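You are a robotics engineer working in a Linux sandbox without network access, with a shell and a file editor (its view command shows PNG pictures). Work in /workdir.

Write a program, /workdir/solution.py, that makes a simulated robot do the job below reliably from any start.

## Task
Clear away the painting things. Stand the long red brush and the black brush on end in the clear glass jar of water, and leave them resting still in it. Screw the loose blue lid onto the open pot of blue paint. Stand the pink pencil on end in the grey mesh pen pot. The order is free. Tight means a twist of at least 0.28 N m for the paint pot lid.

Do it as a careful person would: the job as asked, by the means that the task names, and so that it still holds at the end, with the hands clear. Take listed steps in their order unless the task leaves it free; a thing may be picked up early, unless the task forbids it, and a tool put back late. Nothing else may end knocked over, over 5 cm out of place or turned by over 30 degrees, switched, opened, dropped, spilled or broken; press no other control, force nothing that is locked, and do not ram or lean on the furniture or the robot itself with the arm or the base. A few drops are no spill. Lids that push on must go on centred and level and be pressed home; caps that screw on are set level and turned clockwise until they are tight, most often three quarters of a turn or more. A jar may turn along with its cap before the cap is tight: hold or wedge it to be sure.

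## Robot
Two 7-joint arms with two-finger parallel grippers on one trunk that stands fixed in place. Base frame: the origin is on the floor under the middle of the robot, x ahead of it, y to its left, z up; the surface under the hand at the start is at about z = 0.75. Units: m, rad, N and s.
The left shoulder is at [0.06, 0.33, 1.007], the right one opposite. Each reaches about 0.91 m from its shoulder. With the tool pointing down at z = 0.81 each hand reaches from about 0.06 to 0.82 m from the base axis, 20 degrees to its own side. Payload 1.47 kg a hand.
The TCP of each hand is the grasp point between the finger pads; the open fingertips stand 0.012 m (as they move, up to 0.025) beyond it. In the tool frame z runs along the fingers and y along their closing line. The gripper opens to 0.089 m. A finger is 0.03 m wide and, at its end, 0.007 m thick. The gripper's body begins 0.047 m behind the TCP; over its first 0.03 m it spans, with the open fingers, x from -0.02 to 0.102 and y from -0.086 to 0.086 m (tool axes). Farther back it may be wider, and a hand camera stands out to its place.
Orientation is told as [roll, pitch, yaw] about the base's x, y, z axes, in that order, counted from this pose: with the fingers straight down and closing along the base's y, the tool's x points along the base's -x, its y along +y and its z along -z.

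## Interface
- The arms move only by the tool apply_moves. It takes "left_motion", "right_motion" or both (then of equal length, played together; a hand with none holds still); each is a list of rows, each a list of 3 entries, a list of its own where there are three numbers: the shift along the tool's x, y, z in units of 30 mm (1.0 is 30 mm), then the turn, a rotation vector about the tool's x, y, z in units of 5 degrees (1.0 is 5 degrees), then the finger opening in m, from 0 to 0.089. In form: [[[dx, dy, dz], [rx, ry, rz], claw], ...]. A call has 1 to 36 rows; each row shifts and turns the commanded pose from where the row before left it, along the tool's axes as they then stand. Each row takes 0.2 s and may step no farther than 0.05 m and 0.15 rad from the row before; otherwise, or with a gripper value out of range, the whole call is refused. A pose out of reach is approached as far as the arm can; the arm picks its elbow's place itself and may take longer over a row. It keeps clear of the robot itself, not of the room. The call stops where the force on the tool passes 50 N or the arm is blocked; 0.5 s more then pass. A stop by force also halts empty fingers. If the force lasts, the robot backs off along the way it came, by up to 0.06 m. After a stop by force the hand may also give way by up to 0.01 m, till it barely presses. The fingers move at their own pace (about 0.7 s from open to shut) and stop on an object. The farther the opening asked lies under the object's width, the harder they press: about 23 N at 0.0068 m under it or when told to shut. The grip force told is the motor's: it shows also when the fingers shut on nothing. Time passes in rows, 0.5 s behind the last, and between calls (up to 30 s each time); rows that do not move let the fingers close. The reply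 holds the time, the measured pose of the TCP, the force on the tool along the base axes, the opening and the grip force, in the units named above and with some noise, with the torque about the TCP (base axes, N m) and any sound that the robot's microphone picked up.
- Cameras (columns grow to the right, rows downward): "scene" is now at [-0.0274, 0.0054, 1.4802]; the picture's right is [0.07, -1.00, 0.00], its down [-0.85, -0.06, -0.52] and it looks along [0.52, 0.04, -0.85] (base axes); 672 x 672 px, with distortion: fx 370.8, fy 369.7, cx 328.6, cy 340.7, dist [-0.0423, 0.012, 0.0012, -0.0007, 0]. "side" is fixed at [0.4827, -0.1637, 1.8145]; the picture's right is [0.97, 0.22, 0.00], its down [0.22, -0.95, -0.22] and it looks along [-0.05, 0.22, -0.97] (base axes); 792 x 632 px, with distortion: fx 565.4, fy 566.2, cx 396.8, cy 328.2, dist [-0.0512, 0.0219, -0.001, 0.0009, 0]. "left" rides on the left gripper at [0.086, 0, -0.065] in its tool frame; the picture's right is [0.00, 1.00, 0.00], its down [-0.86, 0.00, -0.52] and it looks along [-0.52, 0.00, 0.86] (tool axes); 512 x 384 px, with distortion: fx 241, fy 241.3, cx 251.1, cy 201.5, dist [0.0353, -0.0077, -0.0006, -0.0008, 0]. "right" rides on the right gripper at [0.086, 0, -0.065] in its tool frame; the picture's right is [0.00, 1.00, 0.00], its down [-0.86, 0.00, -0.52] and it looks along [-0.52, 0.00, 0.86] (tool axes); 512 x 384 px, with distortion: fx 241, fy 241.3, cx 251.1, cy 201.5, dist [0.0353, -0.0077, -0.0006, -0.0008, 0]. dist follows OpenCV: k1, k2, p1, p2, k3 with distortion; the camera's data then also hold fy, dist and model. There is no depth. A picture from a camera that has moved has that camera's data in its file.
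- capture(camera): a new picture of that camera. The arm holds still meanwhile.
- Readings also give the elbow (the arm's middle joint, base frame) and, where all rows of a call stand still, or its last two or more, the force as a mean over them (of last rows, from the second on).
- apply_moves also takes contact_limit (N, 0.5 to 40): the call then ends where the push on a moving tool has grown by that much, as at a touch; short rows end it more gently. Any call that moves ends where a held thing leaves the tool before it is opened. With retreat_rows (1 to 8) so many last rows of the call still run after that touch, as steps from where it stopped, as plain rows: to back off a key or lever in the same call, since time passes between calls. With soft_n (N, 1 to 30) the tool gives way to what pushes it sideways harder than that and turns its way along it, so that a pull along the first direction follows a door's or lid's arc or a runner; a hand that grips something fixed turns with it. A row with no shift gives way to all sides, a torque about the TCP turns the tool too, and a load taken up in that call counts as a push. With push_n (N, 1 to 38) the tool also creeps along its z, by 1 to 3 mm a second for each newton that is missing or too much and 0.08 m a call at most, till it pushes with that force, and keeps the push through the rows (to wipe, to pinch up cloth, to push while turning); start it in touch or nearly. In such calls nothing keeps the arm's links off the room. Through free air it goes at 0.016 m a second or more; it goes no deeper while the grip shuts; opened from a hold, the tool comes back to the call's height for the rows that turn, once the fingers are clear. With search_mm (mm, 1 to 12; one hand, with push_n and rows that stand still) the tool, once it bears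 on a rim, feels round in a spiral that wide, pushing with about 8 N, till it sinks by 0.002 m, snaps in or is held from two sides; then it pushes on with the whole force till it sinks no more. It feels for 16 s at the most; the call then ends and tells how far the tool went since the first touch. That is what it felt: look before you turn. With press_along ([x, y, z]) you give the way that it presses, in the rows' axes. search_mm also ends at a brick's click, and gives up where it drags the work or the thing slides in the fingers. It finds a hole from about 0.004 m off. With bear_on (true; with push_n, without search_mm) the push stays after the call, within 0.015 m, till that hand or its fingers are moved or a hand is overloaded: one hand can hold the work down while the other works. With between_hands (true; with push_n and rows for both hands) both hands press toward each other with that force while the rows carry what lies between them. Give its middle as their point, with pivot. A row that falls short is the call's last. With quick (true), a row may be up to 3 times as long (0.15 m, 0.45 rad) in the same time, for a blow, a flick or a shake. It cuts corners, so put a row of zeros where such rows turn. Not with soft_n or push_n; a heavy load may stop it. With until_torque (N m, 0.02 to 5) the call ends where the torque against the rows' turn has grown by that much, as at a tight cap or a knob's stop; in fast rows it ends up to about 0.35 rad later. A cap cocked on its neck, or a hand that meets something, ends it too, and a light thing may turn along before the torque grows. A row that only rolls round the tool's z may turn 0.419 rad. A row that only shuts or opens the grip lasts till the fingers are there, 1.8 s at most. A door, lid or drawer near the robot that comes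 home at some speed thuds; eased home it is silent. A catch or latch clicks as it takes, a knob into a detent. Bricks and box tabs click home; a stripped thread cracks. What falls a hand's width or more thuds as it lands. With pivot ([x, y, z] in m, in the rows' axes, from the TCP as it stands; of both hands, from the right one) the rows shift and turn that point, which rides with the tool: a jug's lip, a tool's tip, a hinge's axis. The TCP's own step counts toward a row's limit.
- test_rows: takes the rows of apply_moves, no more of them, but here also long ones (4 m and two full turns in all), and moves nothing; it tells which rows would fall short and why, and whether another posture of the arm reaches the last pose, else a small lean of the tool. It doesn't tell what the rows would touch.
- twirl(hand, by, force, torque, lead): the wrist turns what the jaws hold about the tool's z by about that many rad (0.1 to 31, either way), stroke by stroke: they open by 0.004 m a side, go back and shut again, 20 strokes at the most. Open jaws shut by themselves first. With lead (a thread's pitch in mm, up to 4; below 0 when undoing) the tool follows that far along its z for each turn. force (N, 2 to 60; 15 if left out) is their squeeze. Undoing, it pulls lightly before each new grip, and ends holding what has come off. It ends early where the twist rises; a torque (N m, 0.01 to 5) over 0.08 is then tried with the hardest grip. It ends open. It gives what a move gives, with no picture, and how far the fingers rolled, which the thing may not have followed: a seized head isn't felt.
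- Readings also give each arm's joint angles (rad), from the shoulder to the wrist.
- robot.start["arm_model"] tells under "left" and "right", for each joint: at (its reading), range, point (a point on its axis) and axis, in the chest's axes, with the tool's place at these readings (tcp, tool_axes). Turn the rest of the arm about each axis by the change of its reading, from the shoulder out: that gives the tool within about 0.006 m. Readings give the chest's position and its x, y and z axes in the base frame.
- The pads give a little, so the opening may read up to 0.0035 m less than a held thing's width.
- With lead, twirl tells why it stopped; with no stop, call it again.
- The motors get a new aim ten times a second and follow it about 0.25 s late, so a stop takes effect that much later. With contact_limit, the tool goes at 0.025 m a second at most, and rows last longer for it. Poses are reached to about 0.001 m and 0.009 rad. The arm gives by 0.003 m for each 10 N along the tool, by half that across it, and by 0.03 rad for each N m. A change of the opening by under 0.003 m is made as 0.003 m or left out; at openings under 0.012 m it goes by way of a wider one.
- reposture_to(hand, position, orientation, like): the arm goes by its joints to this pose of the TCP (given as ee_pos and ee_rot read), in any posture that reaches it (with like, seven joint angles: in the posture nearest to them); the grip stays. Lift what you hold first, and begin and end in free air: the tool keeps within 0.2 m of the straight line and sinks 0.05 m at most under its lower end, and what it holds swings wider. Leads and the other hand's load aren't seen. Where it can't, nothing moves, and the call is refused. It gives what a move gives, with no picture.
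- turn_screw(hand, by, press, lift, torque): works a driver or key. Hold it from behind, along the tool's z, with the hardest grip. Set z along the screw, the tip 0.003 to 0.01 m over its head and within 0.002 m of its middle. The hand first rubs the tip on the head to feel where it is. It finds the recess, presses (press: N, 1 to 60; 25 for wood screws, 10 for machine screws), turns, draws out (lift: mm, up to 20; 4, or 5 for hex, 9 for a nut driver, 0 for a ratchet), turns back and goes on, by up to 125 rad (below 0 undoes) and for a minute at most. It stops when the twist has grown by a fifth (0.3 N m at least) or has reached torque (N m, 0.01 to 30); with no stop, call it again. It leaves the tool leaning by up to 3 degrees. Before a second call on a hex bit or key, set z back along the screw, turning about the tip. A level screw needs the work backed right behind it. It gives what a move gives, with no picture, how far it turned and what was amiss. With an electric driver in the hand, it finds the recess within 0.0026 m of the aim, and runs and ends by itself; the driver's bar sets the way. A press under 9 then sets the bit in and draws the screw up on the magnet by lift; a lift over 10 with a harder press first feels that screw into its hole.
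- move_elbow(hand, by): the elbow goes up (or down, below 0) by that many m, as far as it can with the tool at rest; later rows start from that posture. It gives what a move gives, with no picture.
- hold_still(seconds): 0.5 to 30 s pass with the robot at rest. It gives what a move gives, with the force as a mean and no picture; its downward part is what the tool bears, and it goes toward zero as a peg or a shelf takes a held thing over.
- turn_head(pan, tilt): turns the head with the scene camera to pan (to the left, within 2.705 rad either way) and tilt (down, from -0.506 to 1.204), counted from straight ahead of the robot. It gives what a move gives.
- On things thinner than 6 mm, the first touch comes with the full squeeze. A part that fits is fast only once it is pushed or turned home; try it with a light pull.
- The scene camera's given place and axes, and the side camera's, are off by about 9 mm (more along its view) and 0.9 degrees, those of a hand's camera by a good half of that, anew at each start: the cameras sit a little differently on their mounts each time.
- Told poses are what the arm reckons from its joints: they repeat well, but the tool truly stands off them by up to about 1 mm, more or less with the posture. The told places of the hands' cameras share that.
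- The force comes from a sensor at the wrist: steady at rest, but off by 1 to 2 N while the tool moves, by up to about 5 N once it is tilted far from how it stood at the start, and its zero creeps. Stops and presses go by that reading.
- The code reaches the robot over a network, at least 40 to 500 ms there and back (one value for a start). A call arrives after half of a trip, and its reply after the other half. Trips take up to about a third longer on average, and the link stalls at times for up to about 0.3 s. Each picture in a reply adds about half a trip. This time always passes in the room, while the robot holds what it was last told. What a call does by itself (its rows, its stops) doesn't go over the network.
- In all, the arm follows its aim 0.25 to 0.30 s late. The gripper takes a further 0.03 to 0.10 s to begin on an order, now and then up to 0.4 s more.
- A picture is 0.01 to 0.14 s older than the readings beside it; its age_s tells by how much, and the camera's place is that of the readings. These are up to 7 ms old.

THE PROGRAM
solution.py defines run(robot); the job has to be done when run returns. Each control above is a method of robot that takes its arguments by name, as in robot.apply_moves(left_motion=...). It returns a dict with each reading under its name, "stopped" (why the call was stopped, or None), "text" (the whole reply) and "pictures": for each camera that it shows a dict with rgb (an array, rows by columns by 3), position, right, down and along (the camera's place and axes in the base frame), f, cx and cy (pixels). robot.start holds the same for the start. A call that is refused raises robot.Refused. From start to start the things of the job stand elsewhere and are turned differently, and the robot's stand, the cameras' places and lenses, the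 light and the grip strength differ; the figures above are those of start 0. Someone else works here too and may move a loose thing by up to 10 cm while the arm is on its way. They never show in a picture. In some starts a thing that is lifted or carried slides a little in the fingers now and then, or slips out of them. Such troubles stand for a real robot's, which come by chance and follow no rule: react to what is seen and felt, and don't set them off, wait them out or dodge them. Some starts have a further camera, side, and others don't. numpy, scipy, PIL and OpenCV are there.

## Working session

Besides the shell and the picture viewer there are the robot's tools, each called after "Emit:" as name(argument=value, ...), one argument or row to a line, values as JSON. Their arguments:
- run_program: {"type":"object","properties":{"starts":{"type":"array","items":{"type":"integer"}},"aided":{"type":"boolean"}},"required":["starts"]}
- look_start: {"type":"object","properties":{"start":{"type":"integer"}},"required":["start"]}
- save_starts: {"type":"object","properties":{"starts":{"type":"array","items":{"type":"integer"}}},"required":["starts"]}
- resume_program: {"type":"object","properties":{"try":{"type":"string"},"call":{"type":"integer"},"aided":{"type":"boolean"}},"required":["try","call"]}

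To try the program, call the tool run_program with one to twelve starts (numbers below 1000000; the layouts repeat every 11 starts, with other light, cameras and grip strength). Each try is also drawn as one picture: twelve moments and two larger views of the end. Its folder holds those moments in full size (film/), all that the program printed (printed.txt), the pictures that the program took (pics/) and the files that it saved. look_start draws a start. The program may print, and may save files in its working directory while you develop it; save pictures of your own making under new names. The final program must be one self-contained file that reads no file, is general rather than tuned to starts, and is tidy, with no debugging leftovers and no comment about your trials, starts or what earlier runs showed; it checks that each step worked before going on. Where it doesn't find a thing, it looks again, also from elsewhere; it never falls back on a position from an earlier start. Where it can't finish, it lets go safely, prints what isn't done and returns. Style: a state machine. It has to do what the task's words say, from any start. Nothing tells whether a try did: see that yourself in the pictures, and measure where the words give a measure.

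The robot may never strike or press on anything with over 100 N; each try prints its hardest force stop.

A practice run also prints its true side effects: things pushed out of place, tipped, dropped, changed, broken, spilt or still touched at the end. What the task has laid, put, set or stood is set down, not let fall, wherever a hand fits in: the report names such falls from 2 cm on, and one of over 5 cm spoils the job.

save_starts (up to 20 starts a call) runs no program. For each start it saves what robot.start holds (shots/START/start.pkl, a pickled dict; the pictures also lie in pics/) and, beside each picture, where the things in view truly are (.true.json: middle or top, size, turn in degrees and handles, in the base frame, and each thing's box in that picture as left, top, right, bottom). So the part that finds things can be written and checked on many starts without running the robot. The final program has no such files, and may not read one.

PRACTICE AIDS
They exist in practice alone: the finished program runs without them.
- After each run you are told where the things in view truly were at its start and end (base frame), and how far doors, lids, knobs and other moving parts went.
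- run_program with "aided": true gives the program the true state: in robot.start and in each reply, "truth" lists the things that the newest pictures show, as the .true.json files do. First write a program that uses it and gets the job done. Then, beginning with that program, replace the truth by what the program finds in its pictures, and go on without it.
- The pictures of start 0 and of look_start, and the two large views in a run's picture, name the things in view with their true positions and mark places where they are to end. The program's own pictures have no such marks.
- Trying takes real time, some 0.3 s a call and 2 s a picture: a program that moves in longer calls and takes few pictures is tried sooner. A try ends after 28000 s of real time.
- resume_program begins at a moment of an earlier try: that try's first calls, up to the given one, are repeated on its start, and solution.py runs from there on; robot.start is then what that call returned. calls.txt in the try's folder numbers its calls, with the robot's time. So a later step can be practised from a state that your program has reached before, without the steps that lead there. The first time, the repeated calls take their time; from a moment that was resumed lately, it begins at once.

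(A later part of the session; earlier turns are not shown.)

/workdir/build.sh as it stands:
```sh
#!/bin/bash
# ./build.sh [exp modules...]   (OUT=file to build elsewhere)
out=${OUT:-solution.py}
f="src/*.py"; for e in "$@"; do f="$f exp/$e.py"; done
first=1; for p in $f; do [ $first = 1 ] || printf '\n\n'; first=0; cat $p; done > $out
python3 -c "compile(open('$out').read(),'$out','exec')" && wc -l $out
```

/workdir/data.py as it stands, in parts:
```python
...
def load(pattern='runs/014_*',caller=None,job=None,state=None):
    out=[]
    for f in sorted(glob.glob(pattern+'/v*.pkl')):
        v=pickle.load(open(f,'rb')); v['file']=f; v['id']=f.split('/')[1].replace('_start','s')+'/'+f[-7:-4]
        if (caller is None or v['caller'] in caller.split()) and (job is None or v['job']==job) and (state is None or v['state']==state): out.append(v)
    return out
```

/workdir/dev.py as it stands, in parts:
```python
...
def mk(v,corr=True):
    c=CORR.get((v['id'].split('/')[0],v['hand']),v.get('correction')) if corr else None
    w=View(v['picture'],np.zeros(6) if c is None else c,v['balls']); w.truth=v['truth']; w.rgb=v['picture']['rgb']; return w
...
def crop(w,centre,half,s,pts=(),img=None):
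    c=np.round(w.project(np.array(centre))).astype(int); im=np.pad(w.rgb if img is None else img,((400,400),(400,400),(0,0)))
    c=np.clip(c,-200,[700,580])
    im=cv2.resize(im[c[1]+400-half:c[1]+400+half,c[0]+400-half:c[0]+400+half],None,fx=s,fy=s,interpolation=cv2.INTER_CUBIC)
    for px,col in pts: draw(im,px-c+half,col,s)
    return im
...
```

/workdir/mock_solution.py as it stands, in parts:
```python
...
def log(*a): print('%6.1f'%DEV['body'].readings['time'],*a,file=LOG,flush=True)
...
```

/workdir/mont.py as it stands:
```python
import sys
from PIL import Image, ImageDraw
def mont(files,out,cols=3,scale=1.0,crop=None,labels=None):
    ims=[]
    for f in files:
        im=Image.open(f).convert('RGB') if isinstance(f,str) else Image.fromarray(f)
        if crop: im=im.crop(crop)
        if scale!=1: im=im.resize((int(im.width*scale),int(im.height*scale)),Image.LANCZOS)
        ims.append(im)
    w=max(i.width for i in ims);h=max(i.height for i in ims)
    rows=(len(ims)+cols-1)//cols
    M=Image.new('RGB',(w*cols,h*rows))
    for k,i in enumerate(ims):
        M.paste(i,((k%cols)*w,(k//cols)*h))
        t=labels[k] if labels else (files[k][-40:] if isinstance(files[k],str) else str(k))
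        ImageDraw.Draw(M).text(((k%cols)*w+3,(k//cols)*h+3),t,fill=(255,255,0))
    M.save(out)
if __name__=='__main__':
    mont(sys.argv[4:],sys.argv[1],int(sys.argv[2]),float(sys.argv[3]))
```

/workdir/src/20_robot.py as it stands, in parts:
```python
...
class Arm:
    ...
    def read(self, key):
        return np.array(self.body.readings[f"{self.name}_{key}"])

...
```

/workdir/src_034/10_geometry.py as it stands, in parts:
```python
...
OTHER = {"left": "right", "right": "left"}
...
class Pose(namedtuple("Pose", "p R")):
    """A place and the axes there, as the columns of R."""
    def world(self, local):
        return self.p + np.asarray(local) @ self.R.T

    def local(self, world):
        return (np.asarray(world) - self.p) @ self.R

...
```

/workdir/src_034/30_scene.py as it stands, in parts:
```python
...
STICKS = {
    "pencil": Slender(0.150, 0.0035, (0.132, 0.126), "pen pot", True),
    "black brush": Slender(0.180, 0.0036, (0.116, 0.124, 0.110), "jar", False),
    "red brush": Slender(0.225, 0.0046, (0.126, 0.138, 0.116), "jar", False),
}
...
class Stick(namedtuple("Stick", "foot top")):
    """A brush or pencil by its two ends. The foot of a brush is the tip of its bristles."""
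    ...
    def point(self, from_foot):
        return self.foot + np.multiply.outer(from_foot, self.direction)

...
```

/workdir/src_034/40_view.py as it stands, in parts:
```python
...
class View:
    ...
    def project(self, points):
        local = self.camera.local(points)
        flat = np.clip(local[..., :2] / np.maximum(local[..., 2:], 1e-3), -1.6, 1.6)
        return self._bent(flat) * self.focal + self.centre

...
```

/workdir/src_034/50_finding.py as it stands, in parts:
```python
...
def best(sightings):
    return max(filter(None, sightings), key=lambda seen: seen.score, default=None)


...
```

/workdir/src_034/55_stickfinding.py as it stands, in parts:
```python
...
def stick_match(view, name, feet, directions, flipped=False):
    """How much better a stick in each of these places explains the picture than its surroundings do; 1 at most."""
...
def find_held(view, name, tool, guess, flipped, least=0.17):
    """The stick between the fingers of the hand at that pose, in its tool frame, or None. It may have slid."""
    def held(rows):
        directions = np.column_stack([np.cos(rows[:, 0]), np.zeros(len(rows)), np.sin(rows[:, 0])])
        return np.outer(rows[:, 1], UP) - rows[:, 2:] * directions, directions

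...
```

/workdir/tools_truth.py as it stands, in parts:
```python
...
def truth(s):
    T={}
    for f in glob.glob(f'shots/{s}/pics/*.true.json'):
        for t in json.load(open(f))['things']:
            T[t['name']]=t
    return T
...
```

View /workdir/v/a.png

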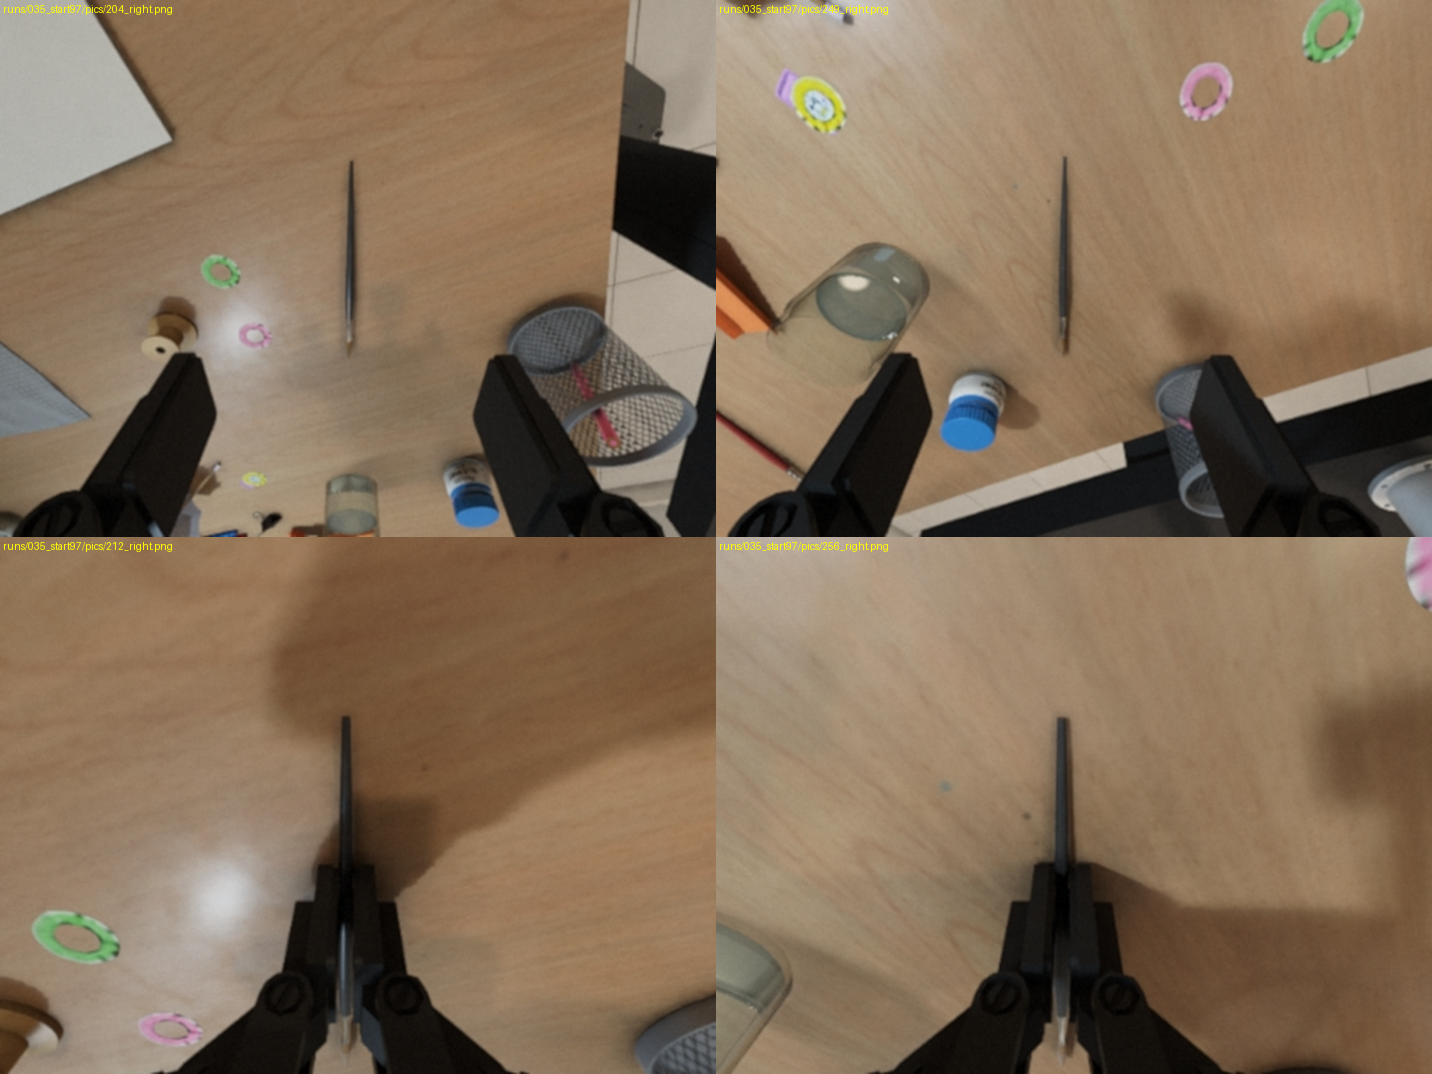

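```bash
cd /workdir && ./build.sh trace && sed -n 1152,1175p solution.py; cat sumry.sh
```

```text
2314 solution.py
                     for depth in np.arange(0.0, 0.029, 0.002)])
    _, rows = climb(match, best_few(match(rows), rows, (0.1, 0.006, 1), 5), (0.015, 0.001, 0), 3)
    rows = np.vstack([rows + (0, 0, by) for by in np.arange(-0.03, 0.031, 0.002)])
    scores, rows = climb(match, best_few(match(rows), rows, (0.05, 0.004, 0.004), 4), (0.01, 0.001, 0.001), 5)
    seen = stick_sighting(name, scores, *held(rows))
    return seen if seen.score > least else None


# --------------------------------------------------------------------- reading the table


def agreed(sightings):
    """The best of the sightings of a round thing that most views agree with."""
    sightings = list(filter(None, sightings))
    return best(Sighting(seen.score + sum(other.score for other in sightings
                                          if np.linalg.norm(other.place - seen.place) < 0.02), seen.place)
                for seen in sightings)


def still_there(view, name, xy):
    """A sighting, however faint, of the round thing at the very place where it was, or None."""
    seen = None if xy is None else find_round(view, name, xy, 0.35)
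    return seen if seen and np.linalg.norm(seen.place - xy) < 0.008 else None

#!/bin/bash
# ./sumry.sh TRY : setbacks and retries of each start
for d in runs/$1_start*; do echo "== $d seats $(grep -c 'refresh open pot' $d/log.txt) looks $(grep -c 'plan look_across' $d/log.txt) surveys $(grep -c '^ *[0-9.]* SURVEY' $d/log.txt) $(grep END $d/log.txt)"; grep -E '!!|sound|noplan|none|refused|SHIFT' $d/log.txt | cut -c1-170; done
```

Emit:
run_program(
  starts=[97,94],
  aided=true,
)

```text
start 97: the program ran to its end; ended at 445 s after 299 calls; force stops 0; side effects: none; picture: runs/040_start97/film.png
truly, at the start (base frame, m): art brush middle [0.544, 0.334, 0.755], turned 170.0 degrees; rinsing jar middle [0.631, 0.051, 0.794], turned 173.0 degrees; paste brush middle [0.531, -0.249, 0.754], turned 71.0 degrees; paint pot middle [0.483, 0.069, 0.775], turned 36.0 degrees; coloured pencil middle [0.673, -0.076, 0.753], turned 60.0 degrees; pen pot middle [0.376, -0.125, 0.799], turned 66.0 degrees; paint pot lid middle [0.45, 0.2, 0.756], turned -90.0 degrees
truly, at the end (base frame, m): art brush middle [0.657, 0.038, 0.851], turned 157.0 degrees; rinsing jar middle [0.631, 0.051, 0.794], turned 173.0 degrees; paste brush middle [0.65, 0.05, 0.831], turned 158.0 degrees; paint pot middle [0.489, 0.068, 0.775], turned 7.0 degrees; coloured pencil middle [0.384, -0.13, 0.815], turned 121.0 degrees; pen pot middle [0.376, -0.125, 0.799], turned 66.0 degrees
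truly, parts that move: black binder clip upper wire turns from 0 (shut) to 160 (open) degrees: -0 at the start, -0 to -0 on the way, -0 at the end; black binder clip jaw turns from 0 (shut) to 38 (open) degrees: -0 at the start, -0 to -0 on the way, -0 at the end; black binder clip lower wire turns from 0 (shut) to 160 (open) degrees: -0 at the start, -0 to -0 on the way, -0 at the end; hot glue rod slides from 0 (shut) to 45 (open) mm: 0 at the start, 0 to 0 on the way, 0 at the end; glue gun switch slides from 0 (shut) to 8 (open) mm: 0 at the start, 0 to 0 on the way, 0 at the end
the lid is tight at a twist of 0.48 N m
STAND_STICK: found no way to the jar
done: screw the lid tight onto the paint pot
done: stand the pencil in the pen pot
done: stand the black brush in the jar
done: stand the red brush in the jar

start 94: the program ran to its end; ended at 454 s after 268 calls; force stops 0; side effects: none; picture: runs/040_start94/film.png
truly, at the start (base frame, m): art brush middle [0.656, 0.194, 0.755], turned -4.0 degrees; rinsing jar middle [0.533, -0.192, 0.794], turned 69.0 degrees; paste brush middle [0.517, -0.507, 0.754], turned -15.0 degrees; paint pot middle [0.529, -0.029, 0.775], turned 31.0 degrees; coloured pencil middle [0.752, -0.223, 0.753], turned 66.0 degrees; pen pot middle [0.607, -0.412, 0.799], turned 81.0 degrees; paint pot lid middle [0.55, 0.1, 0.756], turned -90.0 degrees
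truly, at the end (base frame, m): art brush middle [0.534, -0.221, 0.851], turned 100.0 degrees; rinsing jar middle [0.533, -0.192, 0.794], turned 69.0 degrees; paste brush middle [0.534, -0.174, 0.831], turned -86.0 degrees; paint pot middle [0.531, -0.035, 0.775], turned 9.0 degrees; coloured pencil middle [0.606, -0.42, 0.815], turned 80.0 degrees; pen pot middle [0.607, -0.412, 0.799], turned 81.0 degrees
truly, parts that move: black binder clip jaw turns from 0 (shut) to 38 (open) degrees: -0 at the start, -0 to -0 on the way, -0 at the end; black binder clip upper wire turns from 0 (shut) to 160 (open) degrees: -0 at the start, -0 to -0 on the way, -0 at the end; black binder clip lower wire turns from 0 (shut) to 160 (open) degrees: -0 at the start, -0 to -0 on the way, -0 at the end
the lid is tight at a twist of 0.46 N m
done: screw the lid tight onto the paint pot
done: stand the pencil in the pen pot
done: stand the black brush in the jar
done: stand the red brush in the jar
```

```bash
cd /workdir && ./build.sh && ls runs | tail -2 && grep -n -E "find_held|STAND_STICK|TAKE_STICK|SHIFT|noplan|!!|refresh jar|plan stand" runs/040_start97/log.txt | cut -c1-200
```

```text
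2201 solution.py
040_start94
040_start97
61: 207.1 TAKE_STICK pencil call 146 cpu 15
67: 225.8 STAND_STICK pencil call 158 cpu 16
68: 230.7    plan stand right n 113 rank 0 cost 1.04 route 0.73 [5.236 0.    0.   ]
71: 234.1        find_held 0.64 foot-guess [2.1 0.  0.1] err [ 0.7 -0.4 -0. ]
82: 253.7 TAKE_STICK black brush call 179 cpu 20
88: 271.4 STAND_STICK black brush call 191 cpu 21
89: 276.1    plan stand right n 63 rank 0 cost 1.47 route 0.95 [5.9341 0.     0.    ]
92: 280.2        find_held 0.49 foot-guess [15.   0.  -2.6] err [16.8  0.2  0.3]
93: 280.2        refresh jar True jar [-1.6  0.3]
94: 282.8    noplan stand 0 [] []
95: 282.8 !! Setback('found no way to the jar')
109: 315.9 TAKE_STICK black brush call 217 cpu 33
115: 339.5 STAND_STICK black brush call 228 cpu 34
116: 344.0    plan stand right n 71 rank 0 cost 1.49 route 0.96 [5.9341 0.     0.    ]
119: 348.1        find_held 0.46 foot-guess [ 5.8  0.  -2.6] err [ 5.  -0.2  0.1]
120: 348.1        refresh jar True jar [-1.7  0.1]
130: 366.2 TAKE_STICK red brush call 248 cpu 37
136: 385.8 STAND_STICK red brush call 260 cpu 38
137: 390.2    plan stand left n 15 rank 0 cost 2.33 route 1.77 [ 5.5851 -0.014   0.4363]
140: 393.2        find_held 0.47 foot-guess [ 9.3  0.  -3.8] err [11.3  1.1  0.1]
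141: 393.2        refresh jar True jar [-1.2  1.9]
143: 394.7        find_held 0.45 foot-guess [-6.4  0.   1.2] err [4.8 0.9 1. ]
144: 394.7        refresh jar True jar [0.4 0.2]
```

```bash
cd /workdir && sed -n 88,94p runs/040_start97/log.txt; sed -n 115,121p runs/040_start97/log.txt; sed -n 136,144p runs/040_start97/log.txt; sed -n 41,75p src/55_stickfinding.py; cat v/t_held.py; cat data.py; cat dev.py | head -40
```

```text
 271.4 STAND_STICK black brush call 191 cpu 21
 276.1    plan stand right n 63 rank 0 cost 1.47 route 0.95 [5.9341 0.     0.    ]
 280.2    plan look_across left n 32 rank 0 cost 2.04 route 1.65 [0.6538 0.1891 0.95  ]
 280.2    view 36 left look_across call 196
 280.2        find_held 0.49 foot-guess [15.   0.  -2.6] err [16.8  0.2  0.3]
 280.2        refresh jar True jar [-1.6  0.3]
 282.8    noplan stand 0 [] []
 339.5 STAND_STICK black brush call 228 cpu 34
 344.0    plan stand right n 71 rank 0 cost 1.49 route 0.96 [5.9341 0.     0.    ]
 348.1    plan look_across left n 29 rank 0 cost 2.18 route 1.79 [0.6541 0.1891 0.95  ]
 348.1    view 44 left look_across call 233
 348.1        find_held 0.46 foot-guess [ 5.8  0.  -2.6] err [ 5.  -0.2  0.1]
 348.1        refresh jar True jar [-1.7  0.1]
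 355.8    view 45 left _insert call 238
 385.8 STAND_STICK red brush call 260 cpu 38
 390.2    plan stand left n 15 rank 0 cost 2.33 route 1.77 [ 5.5851 -0.014   0.4363]
 393.2    plan look_across right n 40 rank 0 cost 2.09 route 1.91 [ 0.5925 -0.0983  1.0341]
 393.2    view 52 right look_across call 265
 393.2        find_held 0.47 foot-guess [ 9.3  0.  -3.8] err [11.3  1.1  0.1]
 393.2        refresh jar True jar [-1.2  1.9]
 394.7    view 53 right _line_up call 268
 394.7        find_held 0.45 foot-guess [-6.4  0.   1.2] err [4.8 0.9 1. ]
 394.7        refresh jar True jar [0.4 0.2]
def stick_match(view, name, feet, directions, flipped=False):
    """How much better a stick in each of these places explains the picture than its surroundings do; 1 at most."""
    places, radii, shades, weights = PATTERNS[name]
    points = feet[:, None] + (STICKS[name].length - places if flipped else places)[:, None] * directions[:, None]
    pixels = view.project(points)
    normals = unit(view.project(points + 0.001 * directions[:, None]) - pixels)[..., ::-1] * (-1, 1)
    half = (radii * view.focal[0] / np.maximum(view.camera.local(points)[..., 2], 0.03))[..., None]
    inside, left, right = sample(view.shades, pixels + np.multiply.outer((0, -1, 1), (1.15 * half + 3) * normals))
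    shown = view.shows(points, pixels)
    if name == "black brush":
        # The red brush may lean right beside it or in front of it.
        left, right = np.where(is_red(left), right, left), np.where(is_red(right), left, right)
        shown &= ~is_red(inside)[..., 0]
    cover = erf(half / 1.9)
    expected = cover * shades + (1 - cover) * (left + right) / 2
    dim = expected + 0.7 * cover * np.abs(directions[:, None, 2:]) * SHADOW
    within = np.minimum(*(segment_distance(inside, expected, lit) for lit in (glaring(expected), dim))) ** 2
    without = segment_distance(inside, left, right) ** 2
    doubt = 1.2 + 0.5 * np.sum((left - right) ** 2, axis=-1)
    evidence = np.maximum((without - within) / (without + within + doubt), np.where(weights > 0, -0.3, 0.0))
    return (evidence * shown) @ weights


def stick_sighting(name, scores, feet, directions):
    k = scores.argmax()
    return Sighting(scores[k], Stick(feet[k], feet[k] + STICKS[name].length * directions[k]))


def handle_spots(view, name):
    """Places on the table where something narrow has the handle's shade, the likeliest first."""
    shade = PATTERNS[name].shades[-1]
    likeness = 1 - segment_distance(cv2.blur(view.shades, (2, 2)), shade, glaring(shade)) / np.linalg.norm(shade)
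    narrow = cv2.morphologyEx(np.maximum(likeness, 0), cv2.MORPH_TOPHAT, np.ones((17, 17)))
    pixels = np.argwhere(narrow > 0.3)[np.argsort(-narrow[narrow > 0.3]), ::-1]
    spots = view.on_level(pixels, STICKS[name].radius)
import sys; sys.path.insert(0,'/workdir')
from dev import *
V=load(sys.argv[1],caller='look_across _line_up'); ims=[];L=[]
for v in V:
    a=v['arms'][OTHER[v['hand']]]
    if not a['load']: continue
    w=mk(v); name=a['load'][0]; tool=Pose(a['p'],a['R']); g=Stick(*a['load'][1]); t0=time.time()
    f=find_held(w,name,tool,g); t=w.truth.get(name)
    e=None if t is None else np.round(1e3*(f.place.middle-tool.local(t['centre'])),1)
    print(v['id'],'%-12s'%name,'%.2f'%f.score,'foot-guess',np.round(1e3*(f.place.foot-g.foot)),'mid-truth',e,'open %.4f'%a['opening'],'%.1fs'%(time.time()-t0))
    im=w.rgb.copy(); q=w.project(tool.world(np.array(f.place))).round().astype(int); cv2.circle(im,tuple(q[0].tolist()),6,(0,255,0),1); cv2.circle(im,tuple(q[1].tolist()),4,(255,255,0),1)
    ims.append((f.score,im,'%s %s %.2f'%(v['id'],name,f.score)))
ims.sort(key=lambda x:x[0]); mont([x[1] for x in ims[:9]],'v/a.png',3,1.0,labels=[x[2] for x in ims[:9]])
import glob,pickle,numpy as np
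def load(pattern='runs/014_*',caller=None,job=None,state=None):
    out=[]
    for f in sorted(glob.glob(pattern+'/v*.pkl')):
        v=pickle.load(open(f,'rb')); v['file']=f; v['id']=f.split('/')[1].replace('_start','s')+'/'+f[-7:-4]
        if (caller is None or v['caller'] in caller.split()) and (job is None or v['job']==job) and (state is None or v['state']==state): out.append(v)
    return out
import glob,pickle,os,sys,time
for f in sorted(glob.glob('/workdir/src/*.py')): exec(compile(open(f).read(),f,'exec'))
from data import load
from mont import mont
np.set_printoptions(precision=4, suppress=True, linewidth=160)
CORR=pickle.load(open('/workdir/corr.pkl','rb')) if os.path.exists('/workdir/corr.pkl') else {}
def mk(v,corr=True):
    c=CORR.get((v['id'].split('/')[0],v['hand']),v.get('correction')) if corr else None
    w=View(v['picture'],np.zeros(6) if c is None else c,v['balls']); w.truth=v['truth']; w.rgb=v['picture']['rgb']; return w
def grey(a,lo,hi): return np.repeat((np.clip((a-lo)/(hi-lo),0,1)*255).astype(np.uint8)[...,None],3,2)
def draw(img,px,col=(0,255,0),s=1):
    for p in np.reshape(px,(-1,2)): cv2.circle(img,(int(round((p[0]+.5)*s-.5)),int(round((p[1]+.5)*s-.5))),1,col,-1)
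def crop(w,centre,half,s,pts=(),img=None):
    c=np.round(w.project(np.array(centre))).astype(int); im=np.pad(w.rgb if img is None else img,((400,400),(400,400),(0,0)))
    c=np.clip(c,-200,[700,580])
    im=cv2.resize(im[c[1]+400-half:c[1]+400+half,c[0]+400-half:c[0]+400+half],None,fx=s,fy=s,interpolation=cv2.INTER_CUBIC)
    for px,col in pts: draw(im,px-c+half,col,s)
    return im
def true_lying(t,name):
    if t is None or t['foot_top_z'][1]>0.765: return None
    d=heading(rad(t['yaw']))*STICKS[name].length/2; c=at_height(t['centre'],STICKS[name].radius)
    return Stick(c+d,c-d)
np.set_printoptions(legacy='1.25')
```

```bash
cd /workdir && cat > v/t_h2.py <<'E'
import sys; sys.path.insert(0,'/workdir')
from dev import *
ims=[]
for v in load('runs/040_start97',caller='look_across _line_up'):
    a=v['arms'][OTHER[v['hand']]]
    if not a['load'] or a['load'][0]=='pencil': continue
    w=mk(v); name=a['load'][0]; tool=Pose(a['p'],a['R']); g=Stick(*a['load'][1])
    f=find_held(w,name,tool,g,False); t=w.truth[name]
    s=Stick(*tool.world(np.array(f.place)))
    along=(np.array(t['centre'])-s.middle)@s.direction
    true=Stick(s.foot+along*s.direction,s.top+along*s.direction)
    offs=np.arange(-0.02,0.0251,0.0025)
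    print(v['id'],name,'corr',np.round(1e3*v['correction'][:3],1),'err',round(-1e3*along,1)); print('  ',np.round(stick_match(w,name,true.point(offs),np.tile(true.direction,(len(offs),1))),2))
    L=STICKS[name].length
    pts=[(w.project(true.point(L*np.array([0,0.11,0.25,0.4,1]))),(0,255,0)),(w.project(np.array(s)),(255,0,0))]
    ims.append(crop(w,true.point(0.4*L),130,3,pts))
mont(ims,'v/a.png',2)
E
python3 v/t_h2.py
```

```text
040s97/036 black brush corr [-2.1  0.7  8.9] err 16.8
   [0.15 0.18 0.21 0.25 0.31 0.35 0.4  0.41 0.43 0.44 0.46 0.44 0.45 0.44 0.45 0.45 0.46 0.44 0.45]
040s97/044 black brush corr [-2.1  0.7  8.9] err 5.0
   [0.16 0.16 0.22 0.24 0.31 0.35 0.37 0.4  0.41 0.44 0.46 0.44 0.46 0.45 0.45 0.46 0.46 0.44 0.44]
040s97/052 red brush corr [ 0.3  0.9 -2. ] err 11.3
   [0.26 0.29 0.3  0.34 0.34 0.38 0.39 0.4  0.42 0.43 0.45 0.46 0.46 0.45 0.45 0.43 0.43 0.4  0.4 ]
040s97/053 red brush corr [ 0.3  0.9 -2. ] err 4.9
   [0.26 0.29 0.3  0.33 0.36 0.39 0.41 0.42 0.45 0.42 0.45 0.41 0.44 0.4  0.42 0.4  0.4  0.38 0.39]
```

View /workdir/v/a.png

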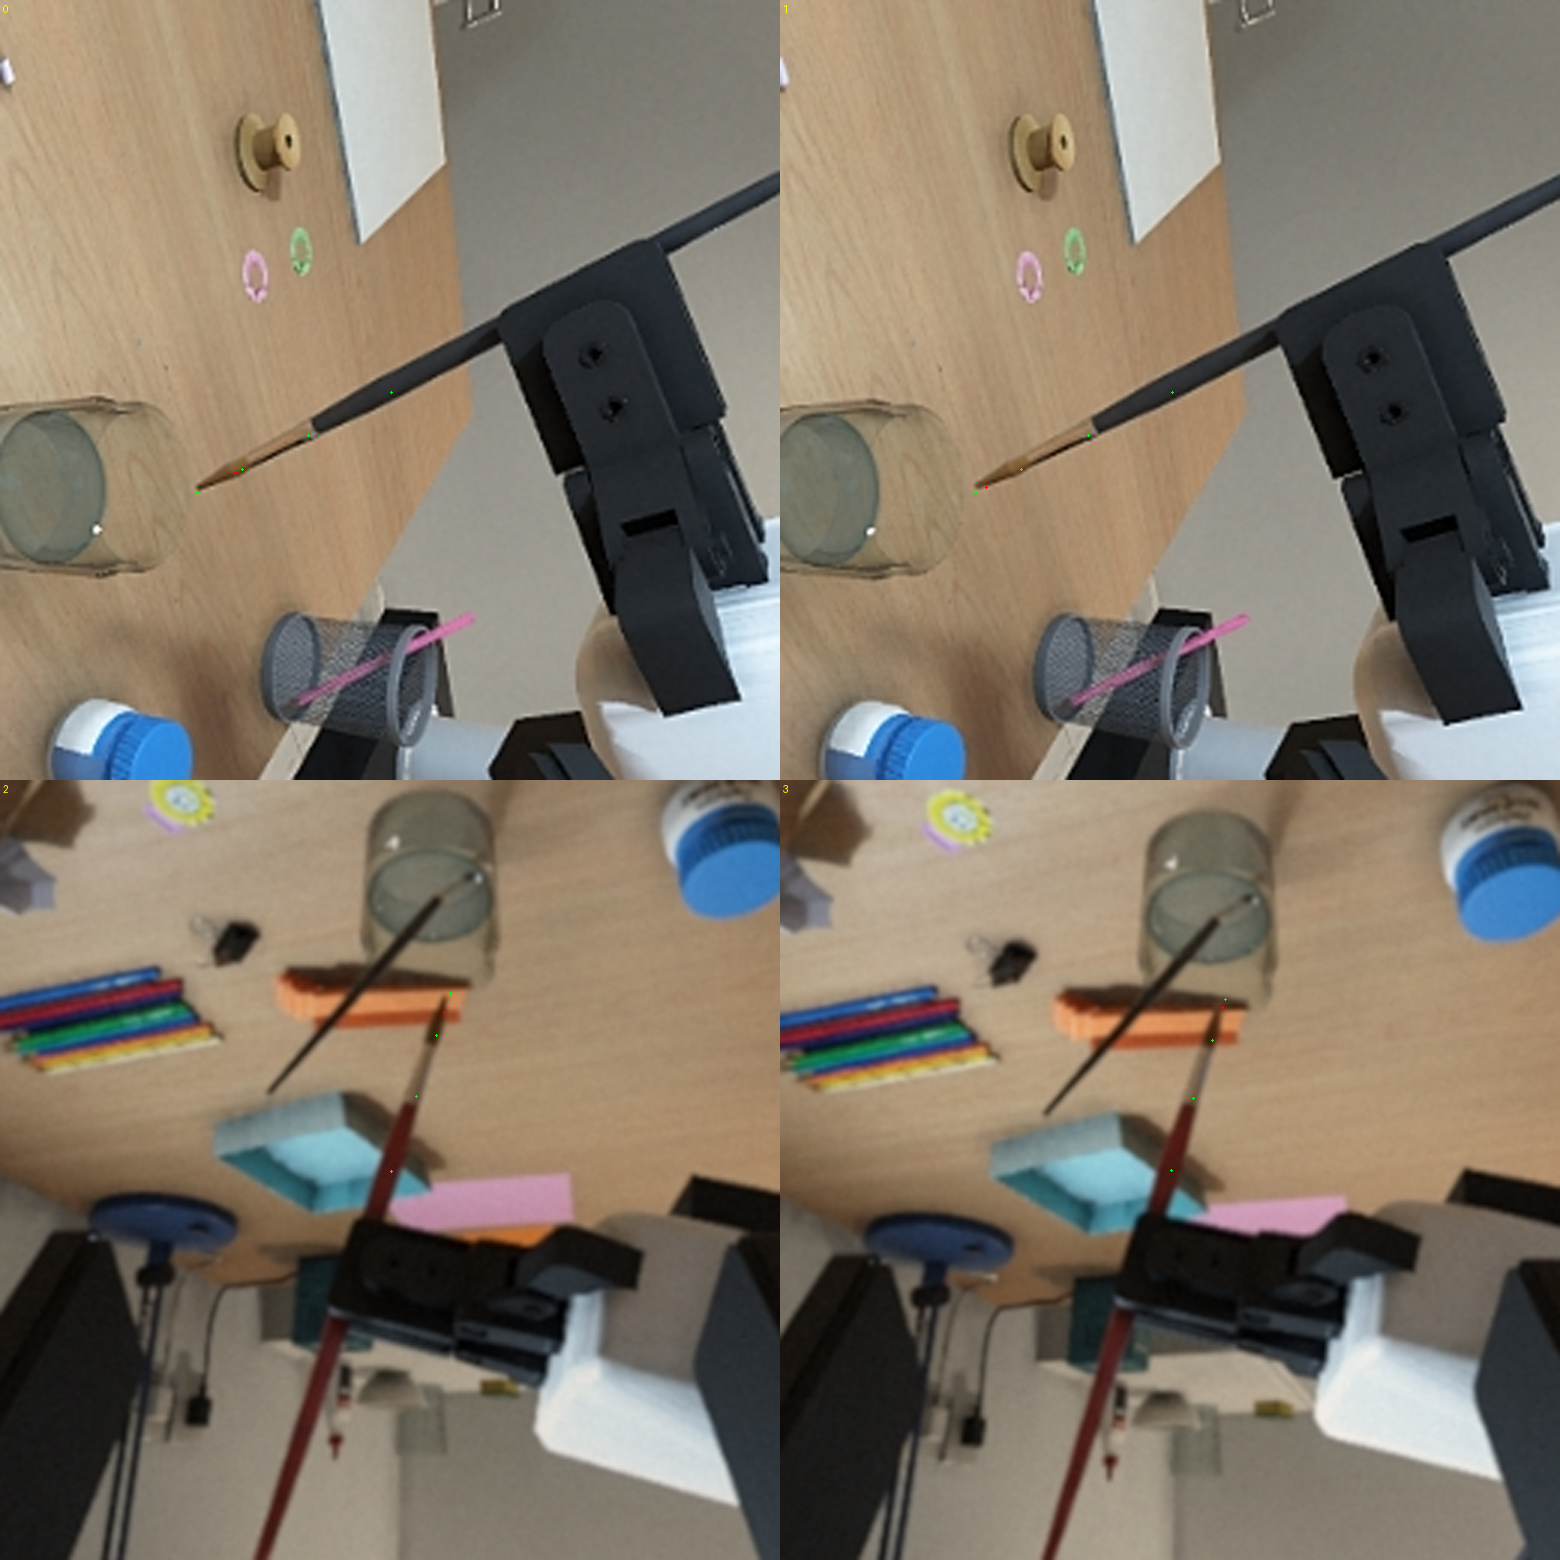

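```bash
cd /workdir && cat > v/t_h3.py <<'E'
import sys; sys.path.insert(0,'/workdir')
from dev import *
import re
rows=[]
for f in sorted(glob.glob('runs/0*/log.txt')):
    job=None
    for l in open(f):
        m=re.search(r'STAND_STICK (.*) call',l)
        if m: job=m.group(1); first=True
        m=re.search(r'find_held ([\d.]+) foot-guess \[(.*?)\] err \[(.*?)\]',l)
        if m:
            g=np.array(m.group(2).split(),float); e=np.array(m.group(3).split(),float)
            rows.append((f.split('/')[1],job,first,float(m.group(1)),g[0],g[2],e[0],e[2])); first=False
for job in STICKS:
    r=[x for x in rows if x[1]==job]; e=np.array([x[6] for x in r]); s=np.array([x[4]-x[6] for x in r if x[2]])
    print(job,len(r),'err x pct',np.percentile(e,[0,5,25,50,75,95,100]),'true slide',np.percentile(s,[0,2,5,25,50,75,95,98,100]))
    print('   big',[(x[0],x[4],x[6]) for x in r if abs(x[6])>7])
    print('   slid',[(x[0],round(x[4]-x[6],1),x[5]) for x in r if x[2] and abs(x[4]-x[6])>6])
E
python3 v/t_h3.py; du -sh runs; ls runs | cut -d_ -f1 | uniq | tr '\n' ' '
```

```text
pencil 60 err x pct [-20.6   -15.66   -2.2    -0.55    1.225   3.2     3.8  ] true slide [-1.9  -1.5  -1.25  0.65  1.2   1.75  3.15  3.3  15.1 ]
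   big [('029_start87', -5.5, -20.6), ('029_start87', 2.0, -19.3), ('029_start87', -0.1, -18.7), ('029_start87', 3.4, -15.5), ('034_start47', -10.5, -11.2), ('034_start47', -0.0, -10.3)]
   slid [('029_start87', 15.1, -1.9)]
black brush 68 err x pct [-5.3   -1.945  0.275  1.6    5.     8.63  16.8  ] true slide [-3.5   -2.88  -1.65  -0.375  0.6    1.3    3.525  3.69  10.7  ]
   big [('033_start35', 5.2, 12.5), ('033_start35', 7.8, 7.1), ('033_start35', 0.2, 7.5), ('033_start37', 8.0, 7.9), ('033_start40', 7.7, 7.6), ('033_start40', 1.1, 9.1), ('033_start40', 0.2, 8.7), ('033_start42', 10.8, 8.5), ('034_start54', 11.0, 7.3), ('040_start97', 15.0, 16.8)]
   slid [('029_start87', 10.7, -2.9)]
red brush 68 err x pct [-4.    -1.095  1.5    4.05   6.85   9.1   11.8  ] true slide [-2.7  -2.   -1.9  -0.65  0.1   1.1   2.45  2.9   3.  ]
   big [('020_start36', 7.0, 9.0), ('020_start36', 3.3, 11.8), ('029_start87', 9.3, 9.6), ('033_start36', 6.0, 7.2), ('033_start36', 1.0, 8.2), ('033_start37', 9.0, 9.1), ('033_start37', -1.0, 8.2), ('033_start38', 10.5, 7.6), ('033_start38', 0.6, 8.8), ('033_start40', 9.1, 8.0), ('034_start45', 6.9, 7.7), ('034_start48', 7.5, 7.6), ('034_start48', -1.0, 7.1), ('034_start53', 6.4, 7.1), ('034_start53', 2.4, 9.1), ('040_start97', 9.3, 11.3)]
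   slid []
8.3G	runs
002 003 004 005 006 007 008 009 010 011 012 013 014 015 016 017 018 019 020 021 022 023 024 025 026 027 028 029 030 031 032 033 034 035 036 037 038 039 040 
```

```bash
cd /workdir && cat > v/t_h4.py <<'E'
import sys; sys.path.insert(0,'/workdir')
from dev import *
C=[]
for pat in ['runs/0%d_*'%k for k in (14,15,16,17,18,19,20,21,25,27,29,30,31,32,33,34,40)]:
    for v in load(pat,caller='look_across _line_up'):
        a=v['arms'][OTHER[v['hand']]]
        if not a['load'] or a['load'][0] not in STICKS or a['load'][0] not in v['truth'] or a['opening']<0.003: continue
        v.pop('all',None); C.append(v)
print(len(C),Counter(v['id'][:3] for v in C))
pickle.dump(C,open('v/held.pkl','wb'))
E
python3 v/t_h4.py
cat > v/t_h5.py <<'E'
import sys; sys.path.insert(0,'/workdir')
from dev import *
if len(sys.argv)>1: exec(open(sys.argv[1]).read())
R={n:[] for n in STICKS}
for v in pickle.load(open('v/held.pkl','rb')):
    a=v['arms'][OTHER[v['hand']]]; name=a['load'][0]
    if name=='pencil' and len(sys.argv)<3: continue
    if v['id'].startswith('029s87'): continue
    w=mk(v); tool=Pose(a['p'],a['R']); g=Stick(*a['load'][1]); t=tool.local(w.truth[name]['centre'])
    fs=[find_held(w,name,tool,g,fl) for fl in ((False,True) if name=='pencil' else (False,))]
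    f=best(fs)
    if f is None: R[name].append((v['id'],0,99,99,1e3*(t-g.middle)[0])); continue
    e=1e3*(f.place.middle-t); R[name].append((v['id'],f.score,e[0],e[2],1e3*(t-g.middle)[0]))
for n,r in R.items():
    if not r: continue
    a=np.array([x[1:] for x in r]); P=[0,2,10,50,90,98,100]
    print(n,len(r),'score',np.round(np.percentile(a[:,0],P),2),'\n  ex',np.round(np.percentile(a[:,1],P),1),'\n  ez',np.round(np.percentile(a[:,2],P),1),'\n  guess off',np.round(np.percentile(a[:,3],P),1))
    print('  big',[(x[0],round(x[1],2),round(x[2],1),round(x[3],1),round(x[4],1)) for x in r if abs(x[2])>8 or abs(x[3])>3][:14])
E
time python3 v/t_h5.py
```

```text
229 Counter({'033': 54, '034': 47, '014': 32, '016': 30, '020': 27, '029': 10, '027': 9, '040': 8, '015': 6, '032': 6})
black brush 77 score [0.3  0.38 0.43 0.51 0.62 0.66 0.67] 
  ex [-5.3 -2.8 -0.2  1.7  7.5 13.7 16.8] 
  ez [-4.5 -4.2 -1.8  0.1  1.5  4.3  5.6] 
  guess off [-8.5 -8.  -4.5  0.1  1.9  3.4  3.7]
  big [('016s31/031', 0.51, 15.0, -0.6, -3.0), ('033s33/046', 0.49, 1.5, -3.9, -0.1), ('033s35/040', 0.51, 12.5, 0.4, -7.3), ('033s36/051', 0.48, 7.0, -4.1, -3.5), ('033s39/059', 0.62, 1.5, -4.4, 0.0), ('033s40/039', 0.48, 9.1, -0.6, -8.0), ('033s40/040', 0.36, 8.7, 0.7, -8.5), ('033s42/038', 0.45, 8.5, -0.9, 2.2), ('034s45/037', 0.64, 1.4, 5.5, 1.9), ('034s45/038', 0.61, -0.7, 5.6, -1.7), ('034s46/038', 0.61, -1.1, -4.5, 1.7), ('034s52/036', 0.62, 0.7, 3.2, 1.2), ('040s97/036', 0.49, 16.8, 0.3, -1.8)]
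red brush 78 score [0.   0.18 0.23 0.46 0.56 0.65 0.7 ] 
  ex [-4.  -3.5 -0.6  3.3  8.2 11.6 99. ] 
  ez [-5.6 -5.1 -3.9  0.4  2.8  6.5 99. ] 
  guess off [-11.2  -8.8  -6.6  -0.3   1.5   3.    4.3]
  big [('020s36/028', 0.23, 9.0, 6.0, -2.3), ('020s36/029', 0.19, 11.8, 5.5, -8.5), ('033s34/047', 0.19, 6.2, -3.7, -6.4), ('033s36/065', 0.17, 7.2, -4.3, -1.2), ('033s36/066', 0, 99, 99, -6.5), ('033s36/067', 0.55, 8.2, 1.0, -7.2), ('033s37/047', 0.27, 9.1, -4.4, -0.1), ('033s37/048', 0.25, 8.2, -3.5, -9.2), ('033s38/046', 0.3, 7.6, -4.8, 2.9), ('033s38/047', 0.2, 8.8, -4.6, -8.2), ('033s39/067', 0.26, 5.2, -5.5, 0.1), ('033s39/068', 0.27, 6.5, -4.6, -5.3), ('033s40/048', 0.23, 8.0, -5.6, 1.1), ('033s40/049', 0.24, 7.0, -3.6, -8.0)]
real	0m11.604s
user	0m10.868s
sys	0m1.019s
```

```bash
cd /workdir && cat > v/t_h6.py <<'E'
import sys; sys.path.insert(0,'/workdir')
from dev import *
if os.environ.get('VAR'): exec(open(os.environ['VAR']).read())
ims=[];L=[]
for v in pickle.load(open('v/held.pkl','rb')):
    if v['id'] not in sys.argv[1:]: continue
    a=v['arms'][OTHER[v['hand']]]; name=a['load'][0]
    w=mk(v); tool=Pose(a['p'],a['R']); g=Stick(*a['load'][1]); t=np.array(w.truth[name]['centre'])
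    f=find_held(w,name,tool,g,False,least=-1); s=Stick(*tool.world(np.array(f.place))); gw=Stick(*tool.world(np.array(g)))
    Ln=STICKS[name].length; fr=Ln*np.array([0,0.11,0.25,0.4,0.6,0.8,1])
    im=crop(w,gw.point(0.42*Ln),128,2)
    c=np.round(w.project(gw.point(0.42*Ln))).astype(int)
    for pts,col in ((gw.point(fr),(0,255,0)),(s.point(fr),(255,255,0)),(t[None],(0,255,255))):
        for p in (w.project(pts)-c+128+.5)*2-.5: cv2.circle(im,tuple(np.round(p).astype(int).tolist()),2,col,-1)
    ims.append(im); L.append('%s %.2f'%(v['id'],f.score))
mont(ims,'v/a.png',3,labels=L)
E
python3 v/t_h6.py 033s36/065 033s37/047 033s40/048 020s36/028 033s38/047 033s34/047 016s31/031 034s45/037 033s39/059
```

```text
(no output)
```

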